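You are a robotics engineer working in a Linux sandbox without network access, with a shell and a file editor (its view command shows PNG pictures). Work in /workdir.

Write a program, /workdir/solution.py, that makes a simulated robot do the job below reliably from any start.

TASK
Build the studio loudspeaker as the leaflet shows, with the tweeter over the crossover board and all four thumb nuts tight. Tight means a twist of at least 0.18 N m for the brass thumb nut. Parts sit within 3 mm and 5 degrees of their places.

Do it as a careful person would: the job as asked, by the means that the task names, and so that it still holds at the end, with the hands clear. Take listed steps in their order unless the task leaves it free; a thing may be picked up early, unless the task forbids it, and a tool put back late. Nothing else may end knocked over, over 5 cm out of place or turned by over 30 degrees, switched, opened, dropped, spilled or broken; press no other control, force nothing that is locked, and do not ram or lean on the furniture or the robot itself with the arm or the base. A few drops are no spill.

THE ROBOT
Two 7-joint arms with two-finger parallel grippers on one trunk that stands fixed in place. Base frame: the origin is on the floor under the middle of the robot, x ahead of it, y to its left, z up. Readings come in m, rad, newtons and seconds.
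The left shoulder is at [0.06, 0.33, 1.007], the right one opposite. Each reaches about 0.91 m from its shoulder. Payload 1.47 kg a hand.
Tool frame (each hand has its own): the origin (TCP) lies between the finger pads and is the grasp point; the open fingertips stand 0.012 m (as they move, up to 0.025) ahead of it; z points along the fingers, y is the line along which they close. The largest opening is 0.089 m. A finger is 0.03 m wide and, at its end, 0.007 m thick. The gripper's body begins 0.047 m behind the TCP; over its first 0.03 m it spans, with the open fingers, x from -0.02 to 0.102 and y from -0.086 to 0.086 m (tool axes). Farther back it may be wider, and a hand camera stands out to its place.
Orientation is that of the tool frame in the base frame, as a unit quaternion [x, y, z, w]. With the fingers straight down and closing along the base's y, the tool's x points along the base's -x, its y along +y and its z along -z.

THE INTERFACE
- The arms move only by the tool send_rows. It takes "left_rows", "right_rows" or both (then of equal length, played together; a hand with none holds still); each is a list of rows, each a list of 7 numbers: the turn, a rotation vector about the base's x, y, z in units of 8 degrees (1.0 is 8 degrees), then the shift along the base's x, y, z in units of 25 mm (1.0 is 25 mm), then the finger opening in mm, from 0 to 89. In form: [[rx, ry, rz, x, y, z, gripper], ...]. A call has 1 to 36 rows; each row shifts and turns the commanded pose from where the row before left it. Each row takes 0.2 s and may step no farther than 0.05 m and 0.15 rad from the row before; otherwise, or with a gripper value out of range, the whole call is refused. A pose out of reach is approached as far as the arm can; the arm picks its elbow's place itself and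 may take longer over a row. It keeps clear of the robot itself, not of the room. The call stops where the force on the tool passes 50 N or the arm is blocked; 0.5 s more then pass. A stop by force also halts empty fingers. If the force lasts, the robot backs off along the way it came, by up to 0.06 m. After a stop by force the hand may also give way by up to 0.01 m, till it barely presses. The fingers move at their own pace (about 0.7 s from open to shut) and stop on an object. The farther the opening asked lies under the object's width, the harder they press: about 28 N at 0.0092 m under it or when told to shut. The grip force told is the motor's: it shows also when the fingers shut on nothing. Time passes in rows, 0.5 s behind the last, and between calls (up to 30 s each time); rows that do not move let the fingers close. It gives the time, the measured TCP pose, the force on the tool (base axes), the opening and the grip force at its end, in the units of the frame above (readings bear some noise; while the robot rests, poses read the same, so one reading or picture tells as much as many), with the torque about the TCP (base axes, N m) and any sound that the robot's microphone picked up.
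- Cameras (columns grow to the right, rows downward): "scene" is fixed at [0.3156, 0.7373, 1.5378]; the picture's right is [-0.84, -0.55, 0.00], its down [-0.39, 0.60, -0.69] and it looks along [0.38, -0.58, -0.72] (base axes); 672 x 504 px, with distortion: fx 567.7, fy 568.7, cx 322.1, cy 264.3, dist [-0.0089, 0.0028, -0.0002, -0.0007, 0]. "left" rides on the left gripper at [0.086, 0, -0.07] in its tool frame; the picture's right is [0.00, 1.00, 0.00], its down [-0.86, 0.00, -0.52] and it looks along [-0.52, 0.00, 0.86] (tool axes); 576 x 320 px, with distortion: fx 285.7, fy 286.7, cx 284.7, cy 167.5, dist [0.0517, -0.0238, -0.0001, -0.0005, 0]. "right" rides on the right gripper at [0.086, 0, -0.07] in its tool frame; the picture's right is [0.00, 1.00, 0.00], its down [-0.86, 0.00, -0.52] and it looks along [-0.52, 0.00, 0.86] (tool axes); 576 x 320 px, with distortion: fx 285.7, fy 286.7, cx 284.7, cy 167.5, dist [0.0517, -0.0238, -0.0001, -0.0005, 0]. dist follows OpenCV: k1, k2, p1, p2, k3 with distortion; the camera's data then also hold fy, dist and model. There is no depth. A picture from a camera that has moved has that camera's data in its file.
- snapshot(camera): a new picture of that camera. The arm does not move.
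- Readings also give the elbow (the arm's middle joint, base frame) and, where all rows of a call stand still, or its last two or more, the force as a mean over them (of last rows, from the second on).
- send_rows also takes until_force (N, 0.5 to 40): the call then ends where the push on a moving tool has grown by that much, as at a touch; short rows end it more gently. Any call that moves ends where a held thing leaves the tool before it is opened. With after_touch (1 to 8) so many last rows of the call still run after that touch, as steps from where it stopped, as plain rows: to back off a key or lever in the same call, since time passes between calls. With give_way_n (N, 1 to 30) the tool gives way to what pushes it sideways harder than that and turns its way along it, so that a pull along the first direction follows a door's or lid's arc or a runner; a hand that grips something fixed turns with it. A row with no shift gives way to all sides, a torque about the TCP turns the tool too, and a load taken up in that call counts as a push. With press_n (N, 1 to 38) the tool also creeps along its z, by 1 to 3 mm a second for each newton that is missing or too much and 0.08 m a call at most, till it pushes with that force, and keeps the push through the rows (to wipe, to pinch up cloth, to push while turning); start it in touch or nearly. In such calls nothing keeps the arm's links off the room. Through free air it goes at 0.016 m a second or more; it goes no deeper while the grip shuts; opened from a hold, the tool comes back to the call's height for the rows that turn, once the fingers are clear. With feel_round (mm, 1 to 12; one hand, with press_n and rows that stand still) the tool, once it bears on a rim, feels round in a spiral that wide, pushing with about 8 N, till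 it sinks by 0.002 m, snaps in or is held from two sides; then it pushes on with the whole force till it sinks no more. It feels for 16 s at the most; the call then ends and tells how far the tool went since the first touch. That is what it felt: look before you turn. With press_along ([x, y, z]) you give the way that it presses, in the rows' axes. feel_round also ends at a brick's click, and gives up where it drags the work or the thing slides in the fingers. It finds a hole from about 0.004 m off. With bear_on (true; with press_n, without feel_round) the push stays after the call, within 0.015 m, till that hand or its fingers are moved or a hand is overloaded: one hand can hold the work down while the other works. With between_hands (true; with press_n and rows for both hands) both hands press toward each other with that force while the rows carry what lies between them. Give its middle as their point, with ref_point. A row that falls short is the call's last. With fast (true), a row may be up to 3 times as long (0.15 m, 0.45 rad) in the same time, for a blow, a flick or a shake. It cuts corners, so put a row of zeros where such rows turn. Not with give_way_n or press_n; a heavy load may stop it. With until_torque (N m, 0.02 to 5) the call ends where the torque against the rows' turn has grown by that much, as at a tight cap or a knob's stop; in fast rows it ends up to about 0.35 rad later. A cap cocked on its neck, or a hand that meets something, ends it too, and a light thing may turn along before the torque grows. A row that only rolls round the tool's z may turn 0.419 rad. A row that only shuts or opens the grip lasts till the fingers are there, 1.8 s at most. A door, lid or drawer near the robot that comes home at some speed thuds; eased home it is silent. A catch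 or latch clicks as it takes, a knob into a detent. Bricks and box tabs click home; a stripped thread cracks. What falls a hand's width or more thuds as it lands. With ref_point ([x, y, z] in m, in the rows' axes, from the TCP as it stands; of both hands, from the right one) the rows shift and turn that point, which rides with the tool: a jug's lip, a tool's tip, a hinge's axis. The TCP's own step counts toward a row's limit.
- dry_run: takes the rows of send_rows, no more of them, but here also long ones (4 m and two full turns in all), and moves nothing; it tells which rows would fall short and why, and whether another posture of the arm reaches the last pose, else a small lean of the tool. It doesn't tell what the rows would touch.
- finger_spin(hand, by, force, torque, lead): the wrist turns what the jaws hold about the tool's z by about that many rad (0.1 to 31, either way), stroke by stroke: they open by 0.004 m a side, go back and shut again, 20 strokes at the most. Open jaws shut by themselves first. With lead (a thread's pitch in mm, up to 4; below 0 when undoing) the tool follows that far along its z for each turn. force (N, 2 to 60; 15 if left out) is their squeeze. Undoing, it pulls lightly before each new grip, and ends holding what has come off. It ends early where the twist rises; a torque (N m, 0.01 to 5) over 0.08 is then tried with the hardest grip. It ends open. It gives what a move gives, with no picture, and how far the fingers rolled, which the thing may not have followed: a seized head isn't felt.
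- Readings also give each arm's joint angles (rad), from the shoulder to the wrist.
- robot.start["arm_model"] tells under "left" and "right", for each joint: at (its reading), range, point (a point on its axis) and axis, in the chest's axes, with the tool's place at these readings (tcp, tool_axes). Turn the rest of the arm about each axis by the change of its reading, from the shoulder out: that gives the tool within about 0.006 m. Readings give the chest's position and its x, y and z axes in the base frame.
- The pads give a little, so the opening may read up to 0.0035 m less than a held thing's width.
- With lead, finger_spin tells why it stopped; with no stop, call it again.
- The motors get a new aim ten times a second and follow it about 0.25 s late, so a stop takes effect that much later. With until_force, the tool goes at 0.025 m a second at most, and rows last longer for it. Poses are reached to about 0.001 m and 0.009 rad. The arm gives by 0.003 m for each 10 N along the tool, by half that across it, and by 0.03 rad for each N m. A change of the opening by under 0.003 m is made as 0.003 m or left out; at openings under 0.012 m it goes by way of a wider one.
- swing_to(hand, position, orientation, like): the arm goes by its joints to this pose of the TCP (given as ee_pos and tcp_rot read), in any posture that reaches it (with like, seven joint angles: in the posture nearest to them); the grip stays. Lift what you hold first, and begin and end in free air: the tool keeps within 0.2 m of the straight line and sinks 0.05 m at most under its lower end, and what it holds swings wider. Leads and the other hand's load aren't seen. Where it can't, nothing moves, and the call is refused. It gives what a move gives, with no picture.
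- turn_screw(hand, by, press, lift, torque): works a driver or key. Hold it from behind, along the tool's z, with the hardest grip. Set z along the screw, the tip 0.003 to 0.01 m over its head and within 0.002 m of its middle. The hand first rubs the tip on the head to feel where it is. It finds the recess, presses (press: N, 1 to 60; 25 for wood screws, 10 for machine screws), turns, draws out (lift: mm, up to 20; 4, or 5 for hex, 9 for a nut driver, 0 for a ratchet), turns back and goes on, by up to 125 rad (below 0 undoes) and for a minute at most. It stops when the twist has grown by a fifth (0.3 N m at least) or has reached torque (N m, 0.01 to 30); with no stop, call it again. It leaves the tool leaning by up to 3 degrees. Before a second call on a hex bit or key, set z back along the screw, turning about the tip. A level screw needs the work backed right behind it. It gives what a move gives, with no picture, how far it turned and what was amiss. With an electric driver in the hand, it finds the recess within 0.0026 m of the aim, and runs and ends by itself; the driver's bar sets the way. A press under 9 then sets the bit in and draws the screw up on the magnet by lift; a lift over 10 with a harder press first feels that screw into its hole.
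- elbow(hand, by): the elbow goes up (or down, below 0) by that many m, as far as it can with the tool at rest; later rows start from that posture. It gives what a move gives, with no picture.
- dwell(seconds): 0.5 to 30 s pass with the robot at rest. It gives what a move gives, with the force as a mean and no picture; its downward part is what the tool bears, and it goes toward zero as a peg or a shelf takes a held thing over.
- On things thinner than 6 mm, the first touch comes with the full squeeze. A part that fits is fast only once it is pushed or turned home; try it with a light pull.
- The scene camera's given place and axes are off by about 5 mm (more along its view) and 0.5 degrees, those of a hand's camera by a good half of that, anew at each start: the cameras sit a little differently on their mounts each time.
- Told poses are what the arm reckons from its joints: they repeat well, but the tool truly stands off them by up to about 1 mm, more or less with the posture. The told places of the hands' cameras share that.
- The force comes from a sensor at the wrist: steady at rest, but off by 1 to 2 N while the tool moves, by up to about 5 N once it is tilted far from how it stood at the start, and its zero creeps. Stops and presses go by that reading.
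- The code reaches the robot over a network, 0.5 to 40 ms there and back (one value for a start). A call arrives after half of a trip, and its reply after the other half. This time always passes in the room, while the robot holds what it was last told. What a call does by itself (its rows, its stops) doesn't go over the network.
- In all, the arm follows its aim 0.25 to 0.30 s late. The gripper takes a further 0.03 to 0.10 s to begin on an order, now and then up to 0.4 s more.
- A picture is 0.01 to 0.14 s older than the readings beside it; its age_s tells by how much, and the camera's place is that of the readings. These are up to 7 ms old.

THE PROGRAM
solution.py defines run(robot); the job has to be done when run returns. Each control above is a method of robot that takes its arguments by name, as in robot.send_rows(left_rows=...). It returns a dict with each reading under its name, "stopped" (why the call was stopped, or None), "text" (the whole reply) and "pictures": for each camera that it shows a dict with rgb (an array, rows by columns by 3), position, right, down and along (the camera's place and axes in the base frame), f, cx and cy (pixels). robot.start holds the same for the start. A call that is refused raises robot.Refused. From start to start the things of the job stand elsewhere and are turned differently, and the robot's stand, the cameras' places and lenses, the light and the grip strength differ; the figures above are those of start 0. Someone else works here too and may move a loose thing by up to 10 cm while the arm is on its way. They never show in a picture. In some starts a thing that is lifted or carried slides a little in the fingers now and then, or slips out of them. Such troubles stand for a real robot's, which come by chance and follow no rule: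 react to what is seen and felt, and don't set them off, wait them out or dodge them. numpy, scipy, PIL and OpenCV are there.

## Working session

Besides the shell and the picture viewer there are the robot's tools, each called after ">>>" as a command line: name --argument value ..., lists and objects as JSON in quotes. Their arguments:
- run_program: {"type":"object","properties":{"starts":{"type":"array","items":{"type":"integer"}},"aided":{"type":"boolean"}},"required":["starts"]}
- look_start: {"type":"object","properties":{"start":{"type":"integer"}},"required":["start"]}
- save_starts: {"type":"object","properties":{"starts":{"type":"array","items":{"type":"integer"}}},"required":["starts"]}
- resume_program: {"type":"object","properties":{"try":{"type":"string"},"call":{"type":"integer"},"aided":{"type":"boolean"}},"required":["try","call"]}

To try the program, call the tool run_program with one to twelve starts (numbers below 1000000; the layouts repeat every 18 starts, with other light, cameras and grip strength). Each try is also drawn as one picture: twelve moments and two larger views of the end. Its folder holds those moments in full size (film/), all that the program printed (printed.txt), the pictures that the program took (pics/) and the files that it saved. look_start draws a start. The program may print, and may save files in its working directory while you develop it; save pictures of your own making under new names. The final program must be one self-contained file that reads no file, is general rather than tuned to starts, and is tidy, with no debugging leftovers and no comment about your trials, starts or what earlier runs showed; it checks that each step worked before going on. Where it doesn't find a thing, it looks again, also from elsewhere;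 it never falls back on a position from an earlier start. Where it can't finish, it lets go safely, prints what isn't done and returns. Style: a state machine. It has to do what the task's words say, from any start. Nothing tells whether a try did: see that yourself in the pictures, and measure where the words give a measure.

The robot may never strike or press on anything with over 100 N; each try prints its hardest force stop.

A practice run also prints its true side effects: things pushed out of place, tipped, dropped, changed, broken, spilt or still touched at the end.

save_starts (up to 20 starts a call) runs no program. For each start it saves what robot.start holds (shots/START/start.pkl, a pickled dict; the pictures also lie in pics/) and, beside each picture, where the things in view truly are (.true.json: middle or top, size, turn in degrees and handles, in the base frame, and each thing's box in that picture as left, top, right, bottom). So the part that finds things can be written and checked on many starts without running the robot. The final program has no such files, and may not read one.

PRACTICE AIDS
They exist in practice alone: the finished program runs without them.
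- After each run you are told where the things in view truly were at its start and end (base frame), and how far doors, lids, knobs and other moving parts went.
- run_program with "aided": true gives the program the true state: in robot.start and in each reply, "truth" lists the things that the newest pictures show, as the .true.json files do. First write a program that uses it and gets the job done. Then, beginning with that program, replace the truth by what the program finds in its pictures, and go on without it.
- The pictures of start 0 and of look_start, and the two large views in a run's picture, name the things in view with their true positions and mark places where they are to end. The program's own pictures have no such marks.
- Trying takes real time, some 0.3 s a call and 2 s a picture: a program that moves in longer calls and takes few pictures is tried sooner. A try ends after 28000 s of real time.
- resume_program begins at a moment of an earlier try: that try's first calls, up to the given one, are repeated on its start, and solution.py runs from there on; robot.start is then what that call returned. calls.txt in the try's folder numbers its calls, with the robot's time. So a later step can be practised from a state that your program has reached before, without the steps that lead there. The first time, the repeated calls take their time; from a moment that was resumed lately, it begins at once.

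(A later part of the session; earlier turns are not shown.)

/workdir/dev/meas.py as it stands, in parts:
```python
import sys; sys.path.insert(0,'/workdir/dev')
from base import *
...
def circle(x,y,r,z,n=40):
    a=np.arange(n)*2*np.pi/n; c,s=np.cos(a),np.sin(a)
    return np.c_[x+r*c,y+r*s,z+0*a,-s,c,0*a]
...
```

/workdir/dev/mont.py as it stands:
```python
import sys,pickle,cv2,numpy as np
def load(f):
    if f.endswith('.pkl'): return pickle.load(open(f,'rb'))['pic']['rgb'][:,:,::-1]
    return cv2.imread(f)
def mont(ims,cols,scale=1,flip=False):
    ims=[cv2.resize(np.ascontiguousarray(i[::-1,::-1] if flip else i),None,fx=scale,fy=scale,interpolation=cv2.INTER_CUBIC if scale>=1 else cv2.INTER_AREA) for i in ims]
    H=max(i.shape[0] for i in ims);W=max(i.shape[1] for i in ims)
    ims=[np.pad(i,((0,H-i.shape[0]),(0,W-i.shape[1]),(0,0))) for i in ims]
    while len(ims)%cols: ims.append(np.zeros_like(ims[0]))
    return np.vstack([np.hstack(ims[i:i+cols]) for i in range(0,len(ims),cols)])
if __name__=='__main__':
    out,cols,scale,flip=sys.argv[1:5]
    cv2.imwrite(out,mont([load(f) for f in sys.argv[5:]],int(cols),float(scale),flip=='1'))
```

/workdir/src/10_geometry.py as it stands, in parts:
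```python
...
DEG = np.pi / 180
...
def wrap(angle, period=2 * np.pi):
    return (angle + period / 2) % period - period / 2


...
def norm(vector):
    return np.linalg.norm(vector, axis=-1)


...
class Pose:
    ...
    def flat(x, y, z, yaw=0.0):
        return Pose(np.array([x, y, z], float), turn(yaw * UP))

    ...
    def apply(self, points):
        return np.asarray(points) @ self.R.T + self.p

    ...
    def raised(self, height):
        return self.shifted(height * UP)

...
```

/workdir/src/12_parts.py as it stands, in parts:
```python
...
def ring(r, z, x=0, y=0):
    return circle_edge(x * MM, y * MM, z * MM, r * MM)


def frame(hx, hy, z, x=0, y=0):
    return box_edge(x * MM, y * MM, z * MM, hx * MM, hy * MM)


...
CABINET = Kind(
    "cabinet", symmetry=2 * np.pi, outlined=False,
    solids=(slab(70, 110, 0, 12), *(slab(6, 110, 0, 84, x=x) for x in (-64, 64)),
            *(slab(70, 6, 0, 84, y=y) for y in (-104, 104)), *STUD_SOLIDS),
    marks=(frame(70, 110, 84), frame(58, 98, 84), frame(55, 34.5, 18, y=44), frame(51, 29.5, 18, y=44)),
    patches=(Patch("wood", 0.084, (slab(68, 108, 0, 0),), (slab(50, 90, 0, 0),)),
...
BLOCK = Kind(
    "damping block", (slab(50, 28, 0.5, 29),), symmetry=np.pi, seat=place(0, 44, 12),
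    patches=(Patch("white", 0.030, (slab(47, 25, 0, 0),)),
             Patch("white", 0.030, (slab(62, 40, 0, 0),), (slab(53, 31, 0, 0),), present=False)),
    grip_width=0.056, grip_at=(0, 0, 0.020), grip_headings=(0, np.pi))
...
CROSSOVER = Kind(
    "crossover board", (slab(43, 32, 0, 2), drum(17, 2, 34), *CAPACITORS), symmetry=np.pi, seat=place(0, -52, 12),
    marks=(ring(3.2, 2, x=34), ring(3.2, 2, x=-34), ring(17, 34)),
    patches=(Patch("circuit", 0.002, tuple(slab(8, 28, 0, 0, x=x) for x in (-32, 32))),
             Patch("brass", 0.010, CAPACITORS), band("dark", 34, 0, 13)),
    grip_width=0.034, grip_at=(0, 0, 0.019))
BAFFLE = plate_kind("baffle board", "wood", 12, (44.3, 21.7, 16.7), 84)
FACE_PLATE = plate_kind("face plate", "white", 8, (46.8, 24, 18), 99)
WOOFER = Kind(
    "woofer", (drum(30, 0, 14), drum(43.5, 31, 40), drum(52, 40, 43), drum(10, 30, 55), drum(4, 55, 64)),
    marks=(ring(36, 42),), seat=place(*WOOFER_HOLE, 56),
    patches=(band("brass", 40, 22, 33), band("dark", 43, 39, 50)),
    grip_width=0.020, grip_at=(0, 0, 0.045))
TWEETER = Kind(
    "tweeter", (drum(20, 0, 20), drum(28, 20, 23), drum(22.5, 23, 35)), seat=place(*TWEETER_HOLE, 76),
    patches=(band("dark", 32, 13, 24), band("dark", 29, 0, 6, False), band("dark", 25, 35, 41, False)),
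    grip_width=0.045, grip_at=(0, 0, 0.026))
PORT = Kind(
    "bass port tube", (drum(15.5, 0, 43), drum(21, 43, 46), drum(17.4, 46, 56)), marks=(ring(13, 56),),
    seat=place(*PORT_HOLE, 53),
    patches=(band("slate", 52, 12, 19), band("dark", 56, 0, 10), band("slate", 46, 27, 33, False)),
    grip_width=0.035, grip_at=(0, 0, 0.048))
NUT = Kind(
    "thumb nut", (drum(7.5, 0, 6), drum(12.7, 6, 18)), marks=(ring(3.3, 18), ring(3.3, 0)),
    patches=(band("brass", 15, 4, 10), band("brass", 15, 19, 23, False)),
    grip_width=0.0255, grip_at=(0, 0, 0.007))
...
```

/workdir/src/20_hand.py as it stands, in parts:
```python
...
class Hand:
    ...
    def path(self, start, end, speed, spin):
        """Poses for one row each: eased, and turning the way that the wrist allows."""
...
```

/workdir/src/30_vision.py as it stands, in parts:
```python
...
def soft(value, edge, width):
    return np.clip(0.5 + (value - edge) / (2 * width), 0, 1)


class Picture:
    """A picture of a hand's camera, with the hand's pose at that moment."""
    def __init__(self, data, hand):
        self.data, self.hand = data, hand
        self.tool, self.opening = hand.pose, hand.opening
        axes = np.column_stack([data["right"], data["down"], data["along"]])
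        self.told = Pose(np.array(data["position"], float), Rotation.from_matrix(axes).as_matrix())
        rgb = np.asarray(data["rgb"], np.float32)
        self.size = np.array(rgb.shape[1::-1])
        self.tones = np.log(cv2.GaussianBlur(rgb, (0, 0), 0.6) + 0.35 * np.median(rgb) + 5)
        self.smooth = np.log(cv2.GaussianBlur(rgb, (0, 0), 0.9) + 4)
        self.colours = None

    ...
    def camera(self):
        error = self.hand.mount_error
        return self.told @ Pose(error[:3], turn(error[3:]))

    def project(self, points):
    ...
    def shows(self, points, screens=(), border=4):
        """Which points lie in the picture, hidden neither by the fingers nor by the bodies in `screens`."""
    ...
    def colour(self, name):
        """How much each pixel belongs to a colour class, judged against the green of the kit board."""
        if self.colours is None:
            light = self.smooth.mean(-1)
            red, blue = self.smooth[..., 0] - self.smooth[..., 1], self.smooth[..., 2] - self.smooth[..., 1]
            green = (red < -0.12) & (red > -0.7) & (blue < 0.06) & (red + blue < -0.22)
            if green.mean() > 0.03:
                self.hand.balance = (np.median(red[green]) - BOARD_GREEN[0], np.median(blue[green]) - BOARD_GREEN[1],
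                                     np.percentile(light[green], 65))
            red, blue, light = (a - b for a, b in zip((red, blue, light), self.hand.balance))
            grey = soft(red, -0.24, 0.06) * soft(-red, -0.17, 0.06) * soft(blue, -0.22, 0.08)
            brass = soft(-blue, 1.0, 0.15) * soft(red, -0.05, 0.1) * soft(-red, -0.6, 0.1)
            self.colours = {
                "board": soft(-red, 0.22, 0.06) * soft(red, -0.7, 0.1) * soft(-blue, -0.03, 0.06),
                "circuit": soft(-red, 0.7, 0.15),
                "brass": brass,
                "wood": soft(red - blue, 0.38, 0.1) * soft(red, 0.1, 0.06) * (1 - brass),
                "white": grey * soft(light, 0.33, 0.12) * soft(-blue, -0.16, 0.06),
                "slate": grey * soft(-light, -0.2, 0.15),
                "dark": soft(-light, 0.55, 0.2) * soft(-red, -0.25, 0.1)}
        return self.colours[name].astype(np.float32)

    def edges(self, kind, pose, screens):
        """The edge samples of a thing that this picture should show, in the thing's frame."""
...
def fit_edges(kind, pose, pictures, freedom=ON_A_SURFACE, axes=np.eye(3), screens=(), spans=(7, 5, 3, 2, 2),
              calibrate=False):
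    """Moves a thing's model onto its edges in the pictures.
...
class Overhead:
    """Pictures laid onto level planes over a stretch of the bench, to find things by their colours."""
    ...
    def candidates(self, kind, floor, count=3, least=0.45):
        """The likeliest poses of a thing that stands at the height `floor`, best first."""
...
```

View /workdir/start0/pics/000_scene.png

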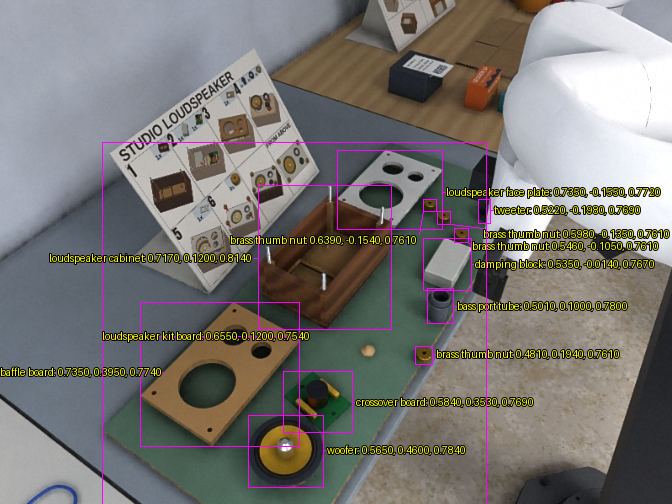

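```bash
cd /workdir && cat > dev/off.py <<'EOF'
import glob,pickle,json,sys,time,os
src=''.join(open(f).read() for f in sorted(glob.glob('/workdir/src/*.py')))
exec(compile(src,'src','exec'),globals())
sys.path.insert(0,'/workdir/dev')
from mont import mont
np.set_printoptions(precision=4, suppress=True, linewidth=170)
class FakeHand:
    def __init__(s,side): s.side=side; s.mount_error=np.zeros(6); s.balance=(0.0,0.0,np.log(85)); s.board_z=None; s.sign=1 if side=='left' else -1
def load(run,use_mount=False):
    log=pickle.load(open(f'/workdir/runs/{run}/log.pkl','rb'))
    H={s:FakeHand(s) for s in ('left','right')}; out=[]
    for e in log:
        h=H[e['side']]; h.pose=Pose(e['p'],e['R']); h.opening=e['opening']
        if use_mount: h.mount_error=e['mount']; h.board_z=e['board_z']
        p=Picture(e['data'],h); p.tag=e['tag']; p.entry=e; out.append(p)
    return H,out
def truth(n):
    T={}
    for f in glob.glob(f'/workdir/shots/{n%18}/pics/*.true.json'):
        for t in json.load(open(f))['things']:
            T[(t['name'],tuple(t['centre']))]=t
    return list(T.values())
def bgr(p): return np.ascontiguousarray(np.asarray(p.data['rgb'])[:,:,::-1])
def overlay(p,items,scale=2,screens=(),crop=None):
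    im=cv2.resize(bgr(p),None,fx=scale,fy=scale,interpolation=cv2.INTER_CUBIC)
    for kind,pose in items:
        s=p.edges(kind,pose,screens)
        for uv in p.project(pose.apply(s[:,:3])):
            cv2.circle(im,tuple(np.round(((uv+0.5)*scale-0.5)*16).astype(int)),8,(0,0,255),-1,cv2.LINE_AA,4)
    if crop is not None:
        c=(p.project(np.array(crop[0]))*scale).astype(int); r=crop[1]*scale
        im=np.pad(im,((r,r),(r,r),(0,0)))[c[1]:c[1]+2*r,c[0]:c[0]+2*r]
    return im
EOF
cat > my/t1.py <<'EOF'
exec(open('/workdir/dev/off.py').read())
H,P=load('008_start'+sys.argv[1])
S=[p for p in P if p.tag in('survey','behind')]
ims=[]
pal={'board':(0,120,0),'circuit':(0,255,0),'brass':(0,220,255),'wood':(40,90,180),'white':(255,255,255),'slate':(200,100,80),'dark':(120,0,120)}
for p in S:
    c=np.zeros(bgr(p).shape,np.float32)
    for k,v in pal.items():
        m=p.colour(k)[...,None]; c=c*(1-m)+m*np.array(v)
    ims+= [bgr(p)[::-1,::-1],c.astype(np.uint8)[::-1,::-1]]
cv2.imwrite('my/a.png',mont(ims,4,0.75))
EOF
python3 my/t1.py 0
```

```text
(no output)
```

View /workdir/my/a.png

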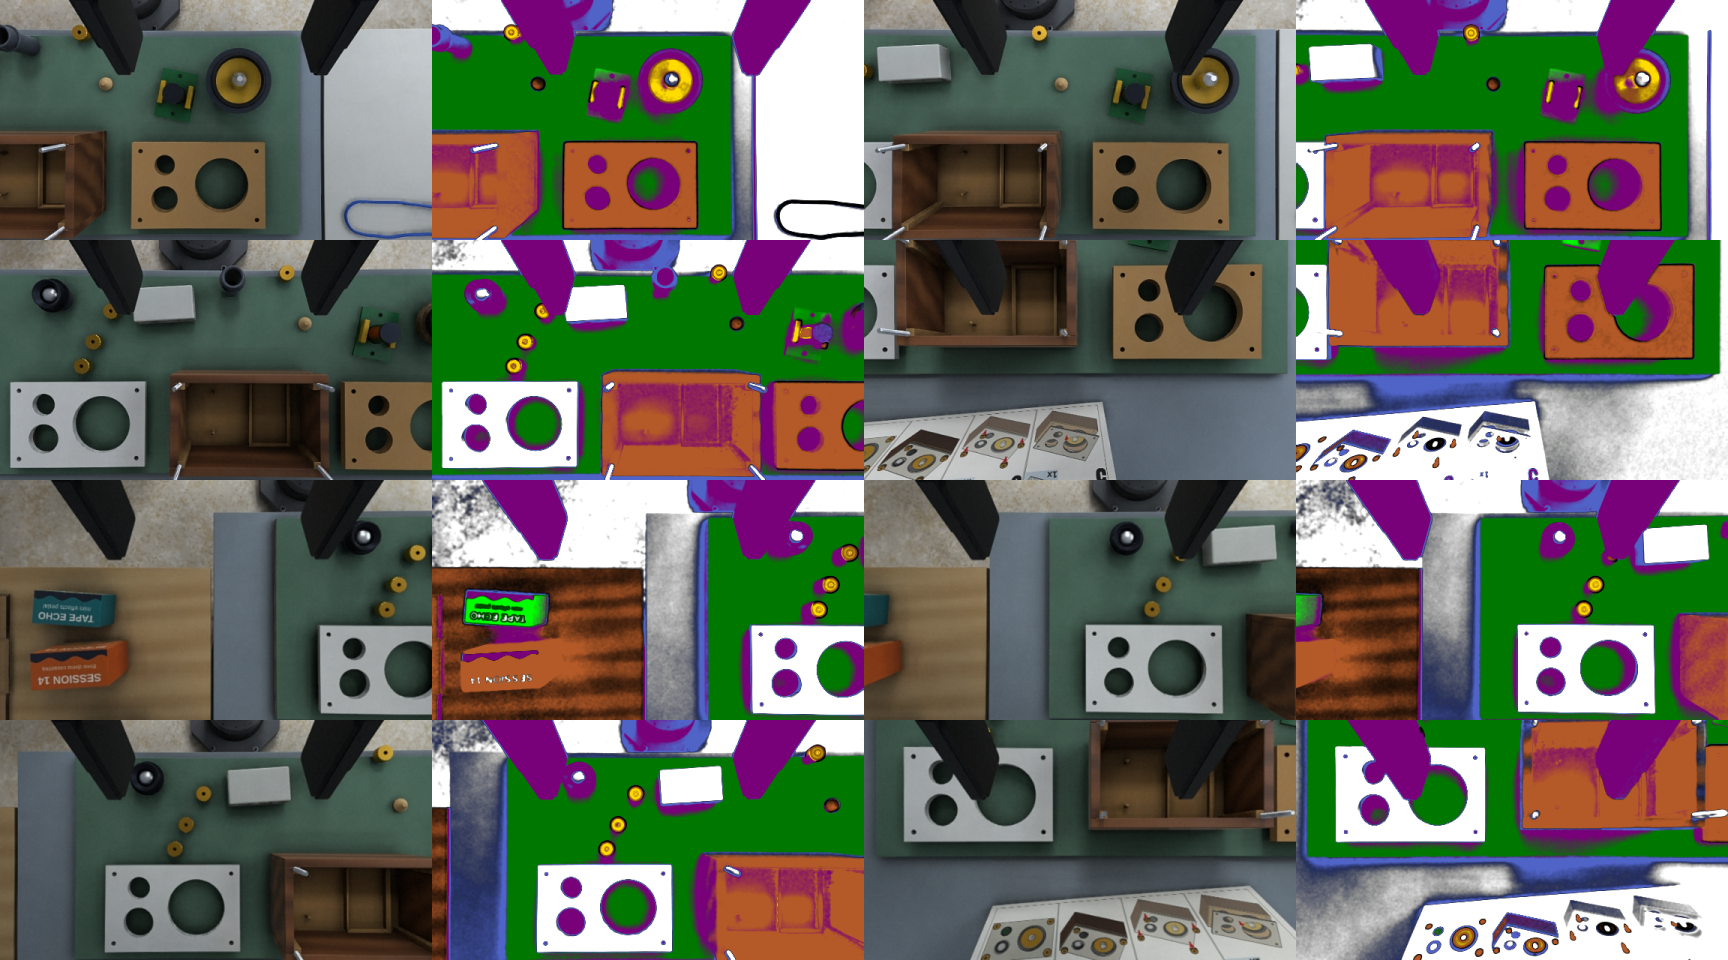

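```bash
cd /workdir && cat > my/t2.py <<'EOF'
exec(open('/workdir/dev/off.py').read())
import matplotlib; matplotlib.use('Agg'); import matplotlib.pyplot as plt
D={}
for n in (0,1,2,6,7,8,10,12,15):
    H,P=load(f'008_start{n}'); T=truth(n)
    def pose(t): return Pose.flat(t['centre'][0],t['centre'][1],t['foot_top_z'][0],np.radians(t['yaw']+90))
    g={t['name']:t for t in T}
    pts={}
    c=pose(g['crossover board']); pts['circuit']=c.apply([[x,y,.002] for x in(-.036,-.026,.026,.036) for y in (-.022,-.012,.012,.022)]); pts['coil']=c.apply(ring(8,34)[:,:3]); pts['cap']=c.apply([[x,y,.010] for x in(-.01,0,.01) for y in (-.0245,.0245)])
    c=pose(g['woofer']); pts['cone']=c.apply(ring(27,40)[:,:3]); pts['surround']=c.apply(ring(45,43)[:,:3])
    c=pose(g['tweeter']); pts['tweeter']=c.apply(ring(18,32)[:,:3])
    if 'bass port tube' in g: c=pose(g['bass port tube']); pts['port']=c.apply(ring(15.3,56)[:,:3])
    c=pose(g['damping block']); pts['block']=c.apply(frame(30,15,30)[::3,:3])
    c=pose(g['loudspeaker face plate']); pts['face']=c.apply(frame(62,88,8)[::5,:3])
    c=pose(g['baffle board']); pts['baffle']=c.apply(frame(62,88,12)[::5,:3])
    c=pose(g['loudspeaker cabinet']); pts['cab']=c.apply(frame(64,104,84)[::5,:3])
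    pts['board']=np.vstack([c.apply(frame(76,118,0)[::5,:3]),pose(g['woofer']).apply(ring(62,0)[::3,:3])])
    pts['nut']=np.vstack([pose(t).apply(ring(8,18)[::3,:3]) for t in T if 'nut' in t['name']])
    for p in P:
        if p.tag!='survey': continue
        rgb=cv2.GaussianBlur(np.asarray(p.data['rgb'],np.float32),(0,0),0.9); p.colour('board')
        print(n,p.hand.side,np.round(p.hand.balance[:2],2),np.exp(p.hand.balance[2]).round(),end=' | ')
        for k,q in pts.items():
            s=p.shows(q,[(c,CABINET.solids)] if k!='cab' else [])&(norm((q-p.camera.p)[:,:2])<0.13)
            uv=p.project(q[s]).round().astype(int); v=np.log(rgb[uv[:,1],uv[:,0]]+1)
            D.setdefault(k,[]).append(np.c_[v[:,0]-v[:,1],v[:,2]-v[:,1],v.mean(1)]-p.hand.balance)
    print()
f,a=plt.subplots(1,2,figsize=(17,8))
for i,(k,v) in enumerate(D.items()):
    v=np.vstack(v); col=plt.cm.tab20(i*3%20)
    a[0].plot(v[:,0],v[:,1],'.',ms=3,label=k,color=col); a[1].plot(v[:,0],v[:,2],'.',ms=3,color=col)
    print(k,np.percentile(v,[5,50,95],axis=0).T.round(2).tolist())
a[0].legend(markerscale=4);a[0].grid();a[1].grid();plt.tight_layout();plt.savefig('my/a.png',dpi=90)
EOF
python3 my/t2.py
```

```text
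Traceback (most recent call last):
  File "/workdir/my/t2.py", line 2, in <module>
    import matplotlib; matplotlib.use('Agg'); import matplotlib.pyplot as plt
    ^^^^^^^^^^^^^^^^^
ModuleNotFoundError: No module named 'matplotlib'
```

```bash
cd /workdir && sed -i '/matplotlib/d; /plt\./d; /a\[0\]/d' my/t2.py && python3 - <<'EOF'
s=open('/workdir/my/t2.py').read()
s=s.replace("    print(k,np.percentile(v,","    v=np.vstack(v); print(k.ljust(9),np.percentile(v,")
open('/workdir/my/t2.py','w').write(s)
EOF
python3 my/t2.py
```

```text
0 left [0.06 0.03] 83.0 | 0 left [0.06 0.03] 87.0 | 0 left [0.06 0.04] 76.0 | 0 right [0.05 0.02] 75.0 | 0 right [0.06 0.02] 79.0 | 0 right [0.05 0.01] 73.0 | 
1 left [0.1  0.01] 56.0 | 1 left [0.1  0.01] 59.0 | 1 left [0.11 0.02] 62.0 | 1 right [0.12 0.02] 56.0 | 1 right [0.13 0.02] 68.0 | 1 right [0.13 0.02] 72.0 | 
2 left [0.1  0.02] 77.0 | 2 left [0.1  0.02] 78.0 | 2 left [0.1  0.02] 74.0 | 2 right [0.04 0.02] 69.0 | 2 right [0.04 0.02] 75.0 | 2 right [0.05 0.01] 77.0 | 
6 left [-0.02  0.12] 79.0 | 6 left [-0.02  0.12] 88.0 | 6 left [-0.02  0.12] 91.0 | 6 right [0.  0.1] 85.0 | 6 right [0.01 0.1 ] 89.0 | 6 right [0.01 0.1 ] 92.0 | Traceback (most recent call last):
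  File "/workdir/my/t2.py", line 15, in <module>
    c=pose(g['loudspeaker cabinet']); pts['cab']=c.apply(frame(64,104,84)[::5,:3])
           ~^^^^^^^^^^^^^^^^^^^^^^^
KeyError: 'loudspeaker cabinet'
```

```bash
cd /workdir && ls runs/008_start7 runs/008_start7/pics | head -30; python3 - <<'EOF'
exec(open('/workdir/dev/off.py').read())
for n in range(18):
    T=truth(n); print(n,len(T),sorted(set(t['name'][:12] for t in T)).__len__(), sum('nut' in t['name'] for t in T))
import json
print(open('/workdir/runs/008_start7/pics/'+sorted(f for f in os.listdir('/workdir/runs/008_start7/pics') if 'true' in f)[0]).read()[:300])
EOF
```

```text
runs/008_start7:
calls.txt
film
film.png
log.pkl
pics
printed.txt
solution.py

runs/008_start7/pics:
000_left.json
000_left.png
000_right.json
000_right.png
000_scene.json
000_scene.png
005_left.json
005_left.png
007_left.json
007_left.png
010_left.json
010_left.png
012_left.json
012_left.png
015_left.json
015_left.png
017_left.json
017_left.png
020_left.json
020_left.png
0 13 8 4
1 13 8 4
2 12 8 3
3 13 8 4
4 13 8 4
5 13 8 4
6 13 8 4
7 11 8 4
8 13 8 4
9 13 8 4
10 11 8 4
11 13 8 4
12 11 8 4
13 12 8 4
14 13 8 4
15 13 8 4
16 11 8 4
17 10 8 3Traceback (most recent call last):
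  File "<stdin>", line 5, in <module>
IndexError: list index out of range
```

```bash
cd /workdir && python3 - <<'EOF'
s=open('/workdir/dev/off.py').read()
s=s.replace("    return list(T.values())\n","""    T=list(T.values()); y0=Y0[n%18]
    for name,c,z in (('loudspeaker cabinet',(.717,y0,.814),(.752,.876)),('baffle board',(.735,y0+.275,.774),(.768,.78)),('loudspeaker face plate',(.735,y0-.275,.772),(.768,.776))):
        if not any(t['name']==name for t in T): T.append(dict(name=name,centre=list(c),yaw=-90,tilt=0,foot_top_z=z))
    return T
Y0={}
for y,ns in ((.12,(0,1,13)),(.07,(7,8,17)),(.02,(3,4,5,6,11,12,15,16)),(-.03,(2,9,14)),(-.08,(10,))):
    for n in ns: Y0[n]=y
def tpose(t): return Pose.flat(t['centre'][0],t['centre'][1],t['foot_top_z'][0],np.radians(t['yaw']+90))
""")
open('/workdir/dev/off.py','w').write(s)
EOF
python3 - <<'EOF'
exec(open('/workdir/dev/off.py').read())
for n in range(18):
    T=truth(n); names=[t['name'] for t in T]
    print(n,[k for k in ('crossover board','damping block','woofer','tweeter','bass port tube') if k not in names],sum('nut' in k for k in names))
EOF
python3 my/t2.py
```

```text
0 [] 4
1 [] 4
2 [] 3
3 [] 4
4 [] 4
5 [] 4
6 [] 4
7 [] 4
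8 [] 4
9 [] 4
10 [] 4
11 [] 4
12 [] 4
13 [] 4
14 [] 4
15 [] 4
16 [] 4
17 [] 3
0 left [0.06 0.03] 83.0 | 0 left [0.06 0.03] 87.0 | 0 left [0.06 0.04] 76.0 | 0 right [0.05 0.02] 75.0 | 0 right [0.06 0.02] 79.0 | 0 right [0.05 0.01] 73.0 | 
1 left [0.1  0.01] 56.0 | 1 left [0.1  0.01] 59.0 | 1 left [0.11 0.02] 62.0 | 1 right [0.12 0.02] 56.0 | 1 right [0.13 0.02] 68.0 | 1 right [0.13 0.02] 72.0 | 
2 left [0.1  0.02] 77.0 | 2 left [0.1  0.02] 78.0 | 2 left [0.1  0.02] 74.0 | 2 right [0.04 0.02] 69.0 | 2 right [0.04 0.02] 75.0 | 2 right [0.05 0.01] 77.0 | 
6 left [-0.02  0.12] 79.0 | 6 left [-0.02  0.12] 88.0 | 6 left [-0.02  0.12] 91.0 | 6 right [0.  0.1] 85.0 | 6 right [0.01 0.1 ] 89.0 | 6 right [0.01 0.1 ] 92.0 | 
7 left [0.15 0.04] 77.0 | 7 left [0.15 0.04] 77.0 | 7 left [0.15 0.04] 69.0 | 7 right [0.06 0.06] 66.0 | 7 right [0.06 0.05] 58.0 | 7 right [0.07 0.05] 67.0 | 
8 left [ 0.09 -0.01] 93.0 | 8 left [ 0.09 -0.01] 88.0 | 8 left [ 0.09 -0.01] 90.0 | 8 right [ 0.11 -0.04] 72.0 | 8 right [ 0.12 -0.04] 76.0 | 8 right [ 0.11 -0.04] 77.0 | 
10 left [0.03 0.04] 66.0 | 10 left [0.03 0.04] 63.0 | 10 left [0.03 0.04] 66.0 | 10 right [0.03 0.06] 70.0 | 10 right [0.03 0.06] 84.0 | 10 right [0.04 0.06] 93.0 | 
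12 left [ 0.08 -0.03] 80.0 | 12 left [ 0.08 -0.03] 74.0 | 12 left [ 0.08 -0.03] 69.0 | 12 right [ 0.09 -0.02] 71.0 | 12 right [ 0.09 -0.02] 78.0 | 12 right [ 0.09 -0.03] 70.0 | 
15 left [0.06 0.02] 64.0 | 15 left [0.07 0.02] 62.0 | 15 left [0.07 0.03] 62.0 | 15 right [0.1 0. ] 61.0 | 15 right [ 0.1 -0. ] 62.0 | 15 right [ 0.11 -0.  ] 66.0 | 
circuit   [[-1.21, -1.05, -0.81], [-0.6, -0.51, -0.4], [-1.11, -0.68, -0.38]]
coil      [[-0.23, -0.19, -0.16], [0.17, 0.2, 0.24], [-1.11, -0.99, -0.74]]
cap       [[0.03, 0.14, 0.16], [-1.3, -1.17, -0.87], [-0.67, -0.07, 0.18]]
cone      [[0.16, 0.18, 0.2], [-1.47, -1.27, -1.09], [-0.34, -0.15, 0.06]]
surround  [[-0.23, -0.17, -0.08], [0.03, 0.15, 0.2], [-1.33, -0.86, -0.6]]
tweeter   [[-0.26, -0.19, -0.12], [0.12, 0.19, 0.3], [-2.12, -1.38, -0.79]]
port      [[-0.24, -0.15, -0.12], [0.04, 0.1, 0.13], [-1.16, -0.27, -0.05]]
block     [[-0.1, -0.09, -0.08], [-0.04, -0.03, -0.01], [0.6, 0.71, 0.77]]
face      [[-0.09, -0.08, -0.07], [-0.02, -0.01, -0.0], [0.65, 0.77, 0.83]]
baffle    [[0.17, 0.18, 0.2], [-0.49, -0.46, -0.43], [0.07, 0.16, 0.25]]
cab       [[0.04, 0.32, 0.36], [-0.39, -0.33, -0.04], [-0.59, -0.34, 0.0]]
board     [[-0.41, -0.36, -0.16], [-0.21, -0.15, 0.1], [-0.75, -0.36, -0.04]]
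nut       [[0.07, 0.21, 0.24], [-1.33, -1.18, -0.75], [-0.35, -0.02, 0.35]]
```

```bash
cd /workdir && python3 - <<'EOF'
s=open('src/30_vision.py').read()
a=s.index("            grey = soft(red"); b=s.index("        return self.colours[name]")
s=s[:a]+'''            warm, brass = soft(red, 0.04, 0.08), soft(-blue, 0.75, 0.12)
            steel = soft(blue, 0.0, 0.06) * soft(red, -0.4, 0.08) * soft(-red, -0.08, 0.06)
            self.colours = {
                "board": soft(-red, 0.24, 0.06) * soft(red, -0.65, 0.1) * soft(-blue, 0.03, 0.06),
                "circuit": soft(-red, 0.68, 0.12),
                "brass": brass * soft(red, -0.1, 0.1) * soft(-red, -0.45, 0.1),
                "wood": warm * soft(-blue, 0.18, 0.08) * (1 - brass),
                "white": soft(-np.hypot(red + 0.09, blue + 0.02), -0.14, 0.05) * soft(light, 0.33, 0.12),
                "slate": steel * soft(-light, -0.2, 0.12) * soft(light, -0.95, 0.15),
                "dark": steel * soft(-light, 0.45, 0.15)}
'''+s[b:]
s=s.replace("(0, 0), 0.9) + 4)","(0, 0), 0.9) + 1.5)")
open('src/30_vision.py','w').write(s)
EOF
cat > my/t3.py <<'EOF'
exec(open('/workdir/dev/off.py').read())
KN={'loudspeaker cabinet':CABINET,'baffle board':BAFFLE,'loudspeaker face plate':FACE_PLATE,'woofer':WOOFER,'damping block':BLOCK,'crossover board':CROSSOVER,'tweeter':TWEETER,'bass port tube':PORT,'brass thumb nut':NUT}
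for n in map(int,sys.argv[1:]):
    H,P=load(f'008_start{n}'); T=truth(n); S=[p for p in P if p.tag in('survey','behind')]
    print('== start',n)
    t0=time.time(); big=Overhead(S,(0.55,-0.55),(0.87,0.6),0.004); screens=[]
    for name,k in KN.items():
        if k is WOOFER: ov=Overhead(S,(0.44,Y0[n]-0.5),(0.92,Y0[n]+0.5),0.002,screens[:1])
        t0=time.time()
        floor=.768 if k in(BAFFLE,FACE_PLATE) else .752
        C=(big if k in(CABINET,BAFFLE,FACE_PLATE) else ov).candidates(k,floor,count=7 if k is NUT else 3,least=0.3)
        t1=time.time(); out=[]
        for sc,po in C:
            near=sorted(S,key=lambda p:norm((p.camera.p-po.p)[:2]))[:3]
            f=fit_edges(k,po,near,screens=screens)
            e=min((norm((tpose(t).p-f.pose.p)[:2]),wrap(tpose(t).yaw-f.pose.yaw,k.symmetry) if k.symmetry else 0) for t in T if t['name']==name)
            out.append(f'{sc:.2f}/{f.quality:.2f}'+(f' OK {e[0]*1e3:.1f},{e[1]/DEG:.0f}' if e[0]<.012 else f' x({po.p[0]:.2f},{po.p[1]:.2f})'))
            if k is CABINET and not screens: screens.append((f.pose,k.solids))
        print(k.name[:9].ljust(9),f'{t1-t0:.1f}s {time.time()-t1:.1f}s',' | '.join(out))
EOF
python3 my/t3.py 0 6 12
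```

```text
== start 0
cabinet   1.7s 0.3s 0.79/0.53 OK 1.0,1 | 0.64/0.19 x(0.73,0.39) | 0.64/0.16 x(0.69,-0.51)
baffle bo 2.8s 0.2s 0.97/0.55 OK 1.0,0 | 0.75/0.22 x(0.73,0.47) | 0.73/0.35 x(0.77,0.43)
face plat 2.6s 0.2s 0.98/0.32 OK 2.1,-0 | 0.78/0.38 x(0.77,-0.12) | 0.75/0.21 x(0.74,-0.08)
woofer    1.5s 0.0s 0.92/0.92 OK 0.9,0
damping b 1.2s 0.2s 0.99/0.63 OK 1.5,-0 | 0.67/0.46 x(0.71,-0.24) | 0.65/0.46 x(0.76,-0.24)
crossover 4.1s 0.1s 0.83/0.85 OK 1.2,0
tweeter   3.2s 0.1s 0.97/0.59 OK 2.4,0 | 0.48/0.41 x(0.58,0.44) | 0.47/0.27 x(0.55,0.44)
bass port 2.4s 0.1s 0.53/0.28 x(0.47,0.06) | 0.49/0.35 x(0.46,-0.09) | 0.46/0.19 x(0.47,-0.06)
thumb nut 1.2s 0.3s 1.00/0.63 OK 1.6,0 | 0.99/0.50 OK 2.4,0 | 0.99/0.42 OK 2.6,0 | 0.87/0.56 OK 1.3,0 | 0.59/0.26 x(0.53,0.47) | 0.58/0.35 x(0.54,0.44) | 0.56/0.28 x(0.58,0.33)
== start 6
cabinet   1.7s 0.3s 0.85/0.49 OK 1.7,-0 | 0.63/0.28 x(0.71,0.05) | 0.62/0.20 x(0.71,-0.01)
baffle bo 2.8s 0.2s 0.98/0.37 OK 1.7,0 | 0.75/0.19 x(0.73,0.37) | 0.72/0.27 x(0.70,0.33)
face plat 2.4s 0.2s 0.99/0.30 OK 1.4,-0 | 0.79/0.31 x(0.77,-0.22) | 0.76/0.19 x(0.73,-0.18)
woofer    2.2s 0.1s 0.89/0.57 OK 3.2,0
damping b 1.8s 0.2s 1.00/0.55 OK 0.9,-0 | 0.67/0.40 x(0.71,-0.34) | 0.65/0.36 x(0.75,-0.34)
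crossover 4.3s 0.1s 0.86/0.59 OK 2.3,0
tweeter   2.8s 0.2s 0.95/0.72 OK 1.8,0 | 0.51/0.27 x(0.51,0.14) | 0.49/0.32 x(0.57,0.44)
bass port 3.0s 0.1s 0.53/0.32 x(0.47,0.08) | 0.51/0.72 OK 2.6,0 | 0.49/0.22 x(0.47,-0.06)
thumb nut 1.2s 0.3s 1.00/0.59 OK 2.7,0 | 1.00/0.67 OK 3.7,0 | 1.00/0.73 OK 3.7,0 | 0.81/0.47 OK 5.5,0 | 0.68/0.29 x(0.59,0.23) | 0.65/0.18 x(0.51,0.47) | 0.61/0.15 x(0.51,0.44)
== start 12
cabinet   1.6s 0.3s 0.82/0.43 OK 3.5,-0 | 0.61/0.30 x(0.72,0.05) | 0.61/0.16 x(0.73,0.28)
baffle bo 2.4s 0.2s 0.96/0.30 OK 2.5,-0 | 0.75/0.16 x(0.74,0.37) | 0.73/0.19 x(0.77,0.33)
face plat 2.3s 0.2s 0.99/0.44 OK 2.9,-0 | 0.77/0.31 x(0.77,-0.22) | 0.76/0.26 x(0.73,-0.18)
woofer    1.9s 0.1s 0.82/0.41 OK 3.9,0
damping b 2.0s 0.2s 0.89/0.63 OK 1.0,-0 | 0.67/0.44 x(0.71,-0.34) | 0.65/0.39 x(0.76,-0.34)
crossover 4.6s 0.1s 0.85/0.41 OK 1.1,0
tweeter   3.2s 0.2s 0.97/0.64 OK 2.4,0 | 0.50/0.24 x(0.55,0.44) | 0.49/0.43 x(0.46,-0.06)
bass port 2.8s 0.1s 0.47/0.32 x(0.55,0.24) | 0.39/0.33 x(0.46,-0.09) | 0.35/0.27 x(0.47,0.08)
thumb nut 1.2s 0.3s 0.99/0.75 OK 1.1,0 | 0.99/0.58 OK 2.3,0 | 0.99/0.68 OK 1.3,0 | 0.97/0.56 OK 1.6,0 | 0.58/0.29 x(0.55,0.21) | 0.57/0.27 x(0.55,0.45) | 0.56/0.30 x(0.55,0.48)
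```

```bash
cd /workdir && cat > my/t4.py <<'EOF'
exec(open('/workdir/dev/off.py').read())
ims=[]
name=sys.argv[1]; k=globals()[sys.argv[2]]
for n in (0,1,2,6,7,8,10,12,15):
    H,P=load(f'008_start{n}'); T=truth(n); S=[p for p in P if p.tag in('survey','behind')]
    t=[t for t in T if t['name']==name][0]; po=tpose(t)
    near=[p for p in sorted(S,key=lambda p:norm((p.camera.p-po.p)[:2])) if p.shows(po.raised(.03).p[None])[0]][:2]
    for p in near:
        f=fit_edges(k,po,[p])
        ims+=[overlay(p,[],4,crop=(po.raised(.03).p,35)),overlay(p,[(k,f.pose)],4,crop=(po.raised(.03).p,35))]
cv2.imwrite('my/a.png',mont(ims,8,0.75))
EOF
python3 my/t4.py "bass port tube" PORT
```

```text
(no output)
```

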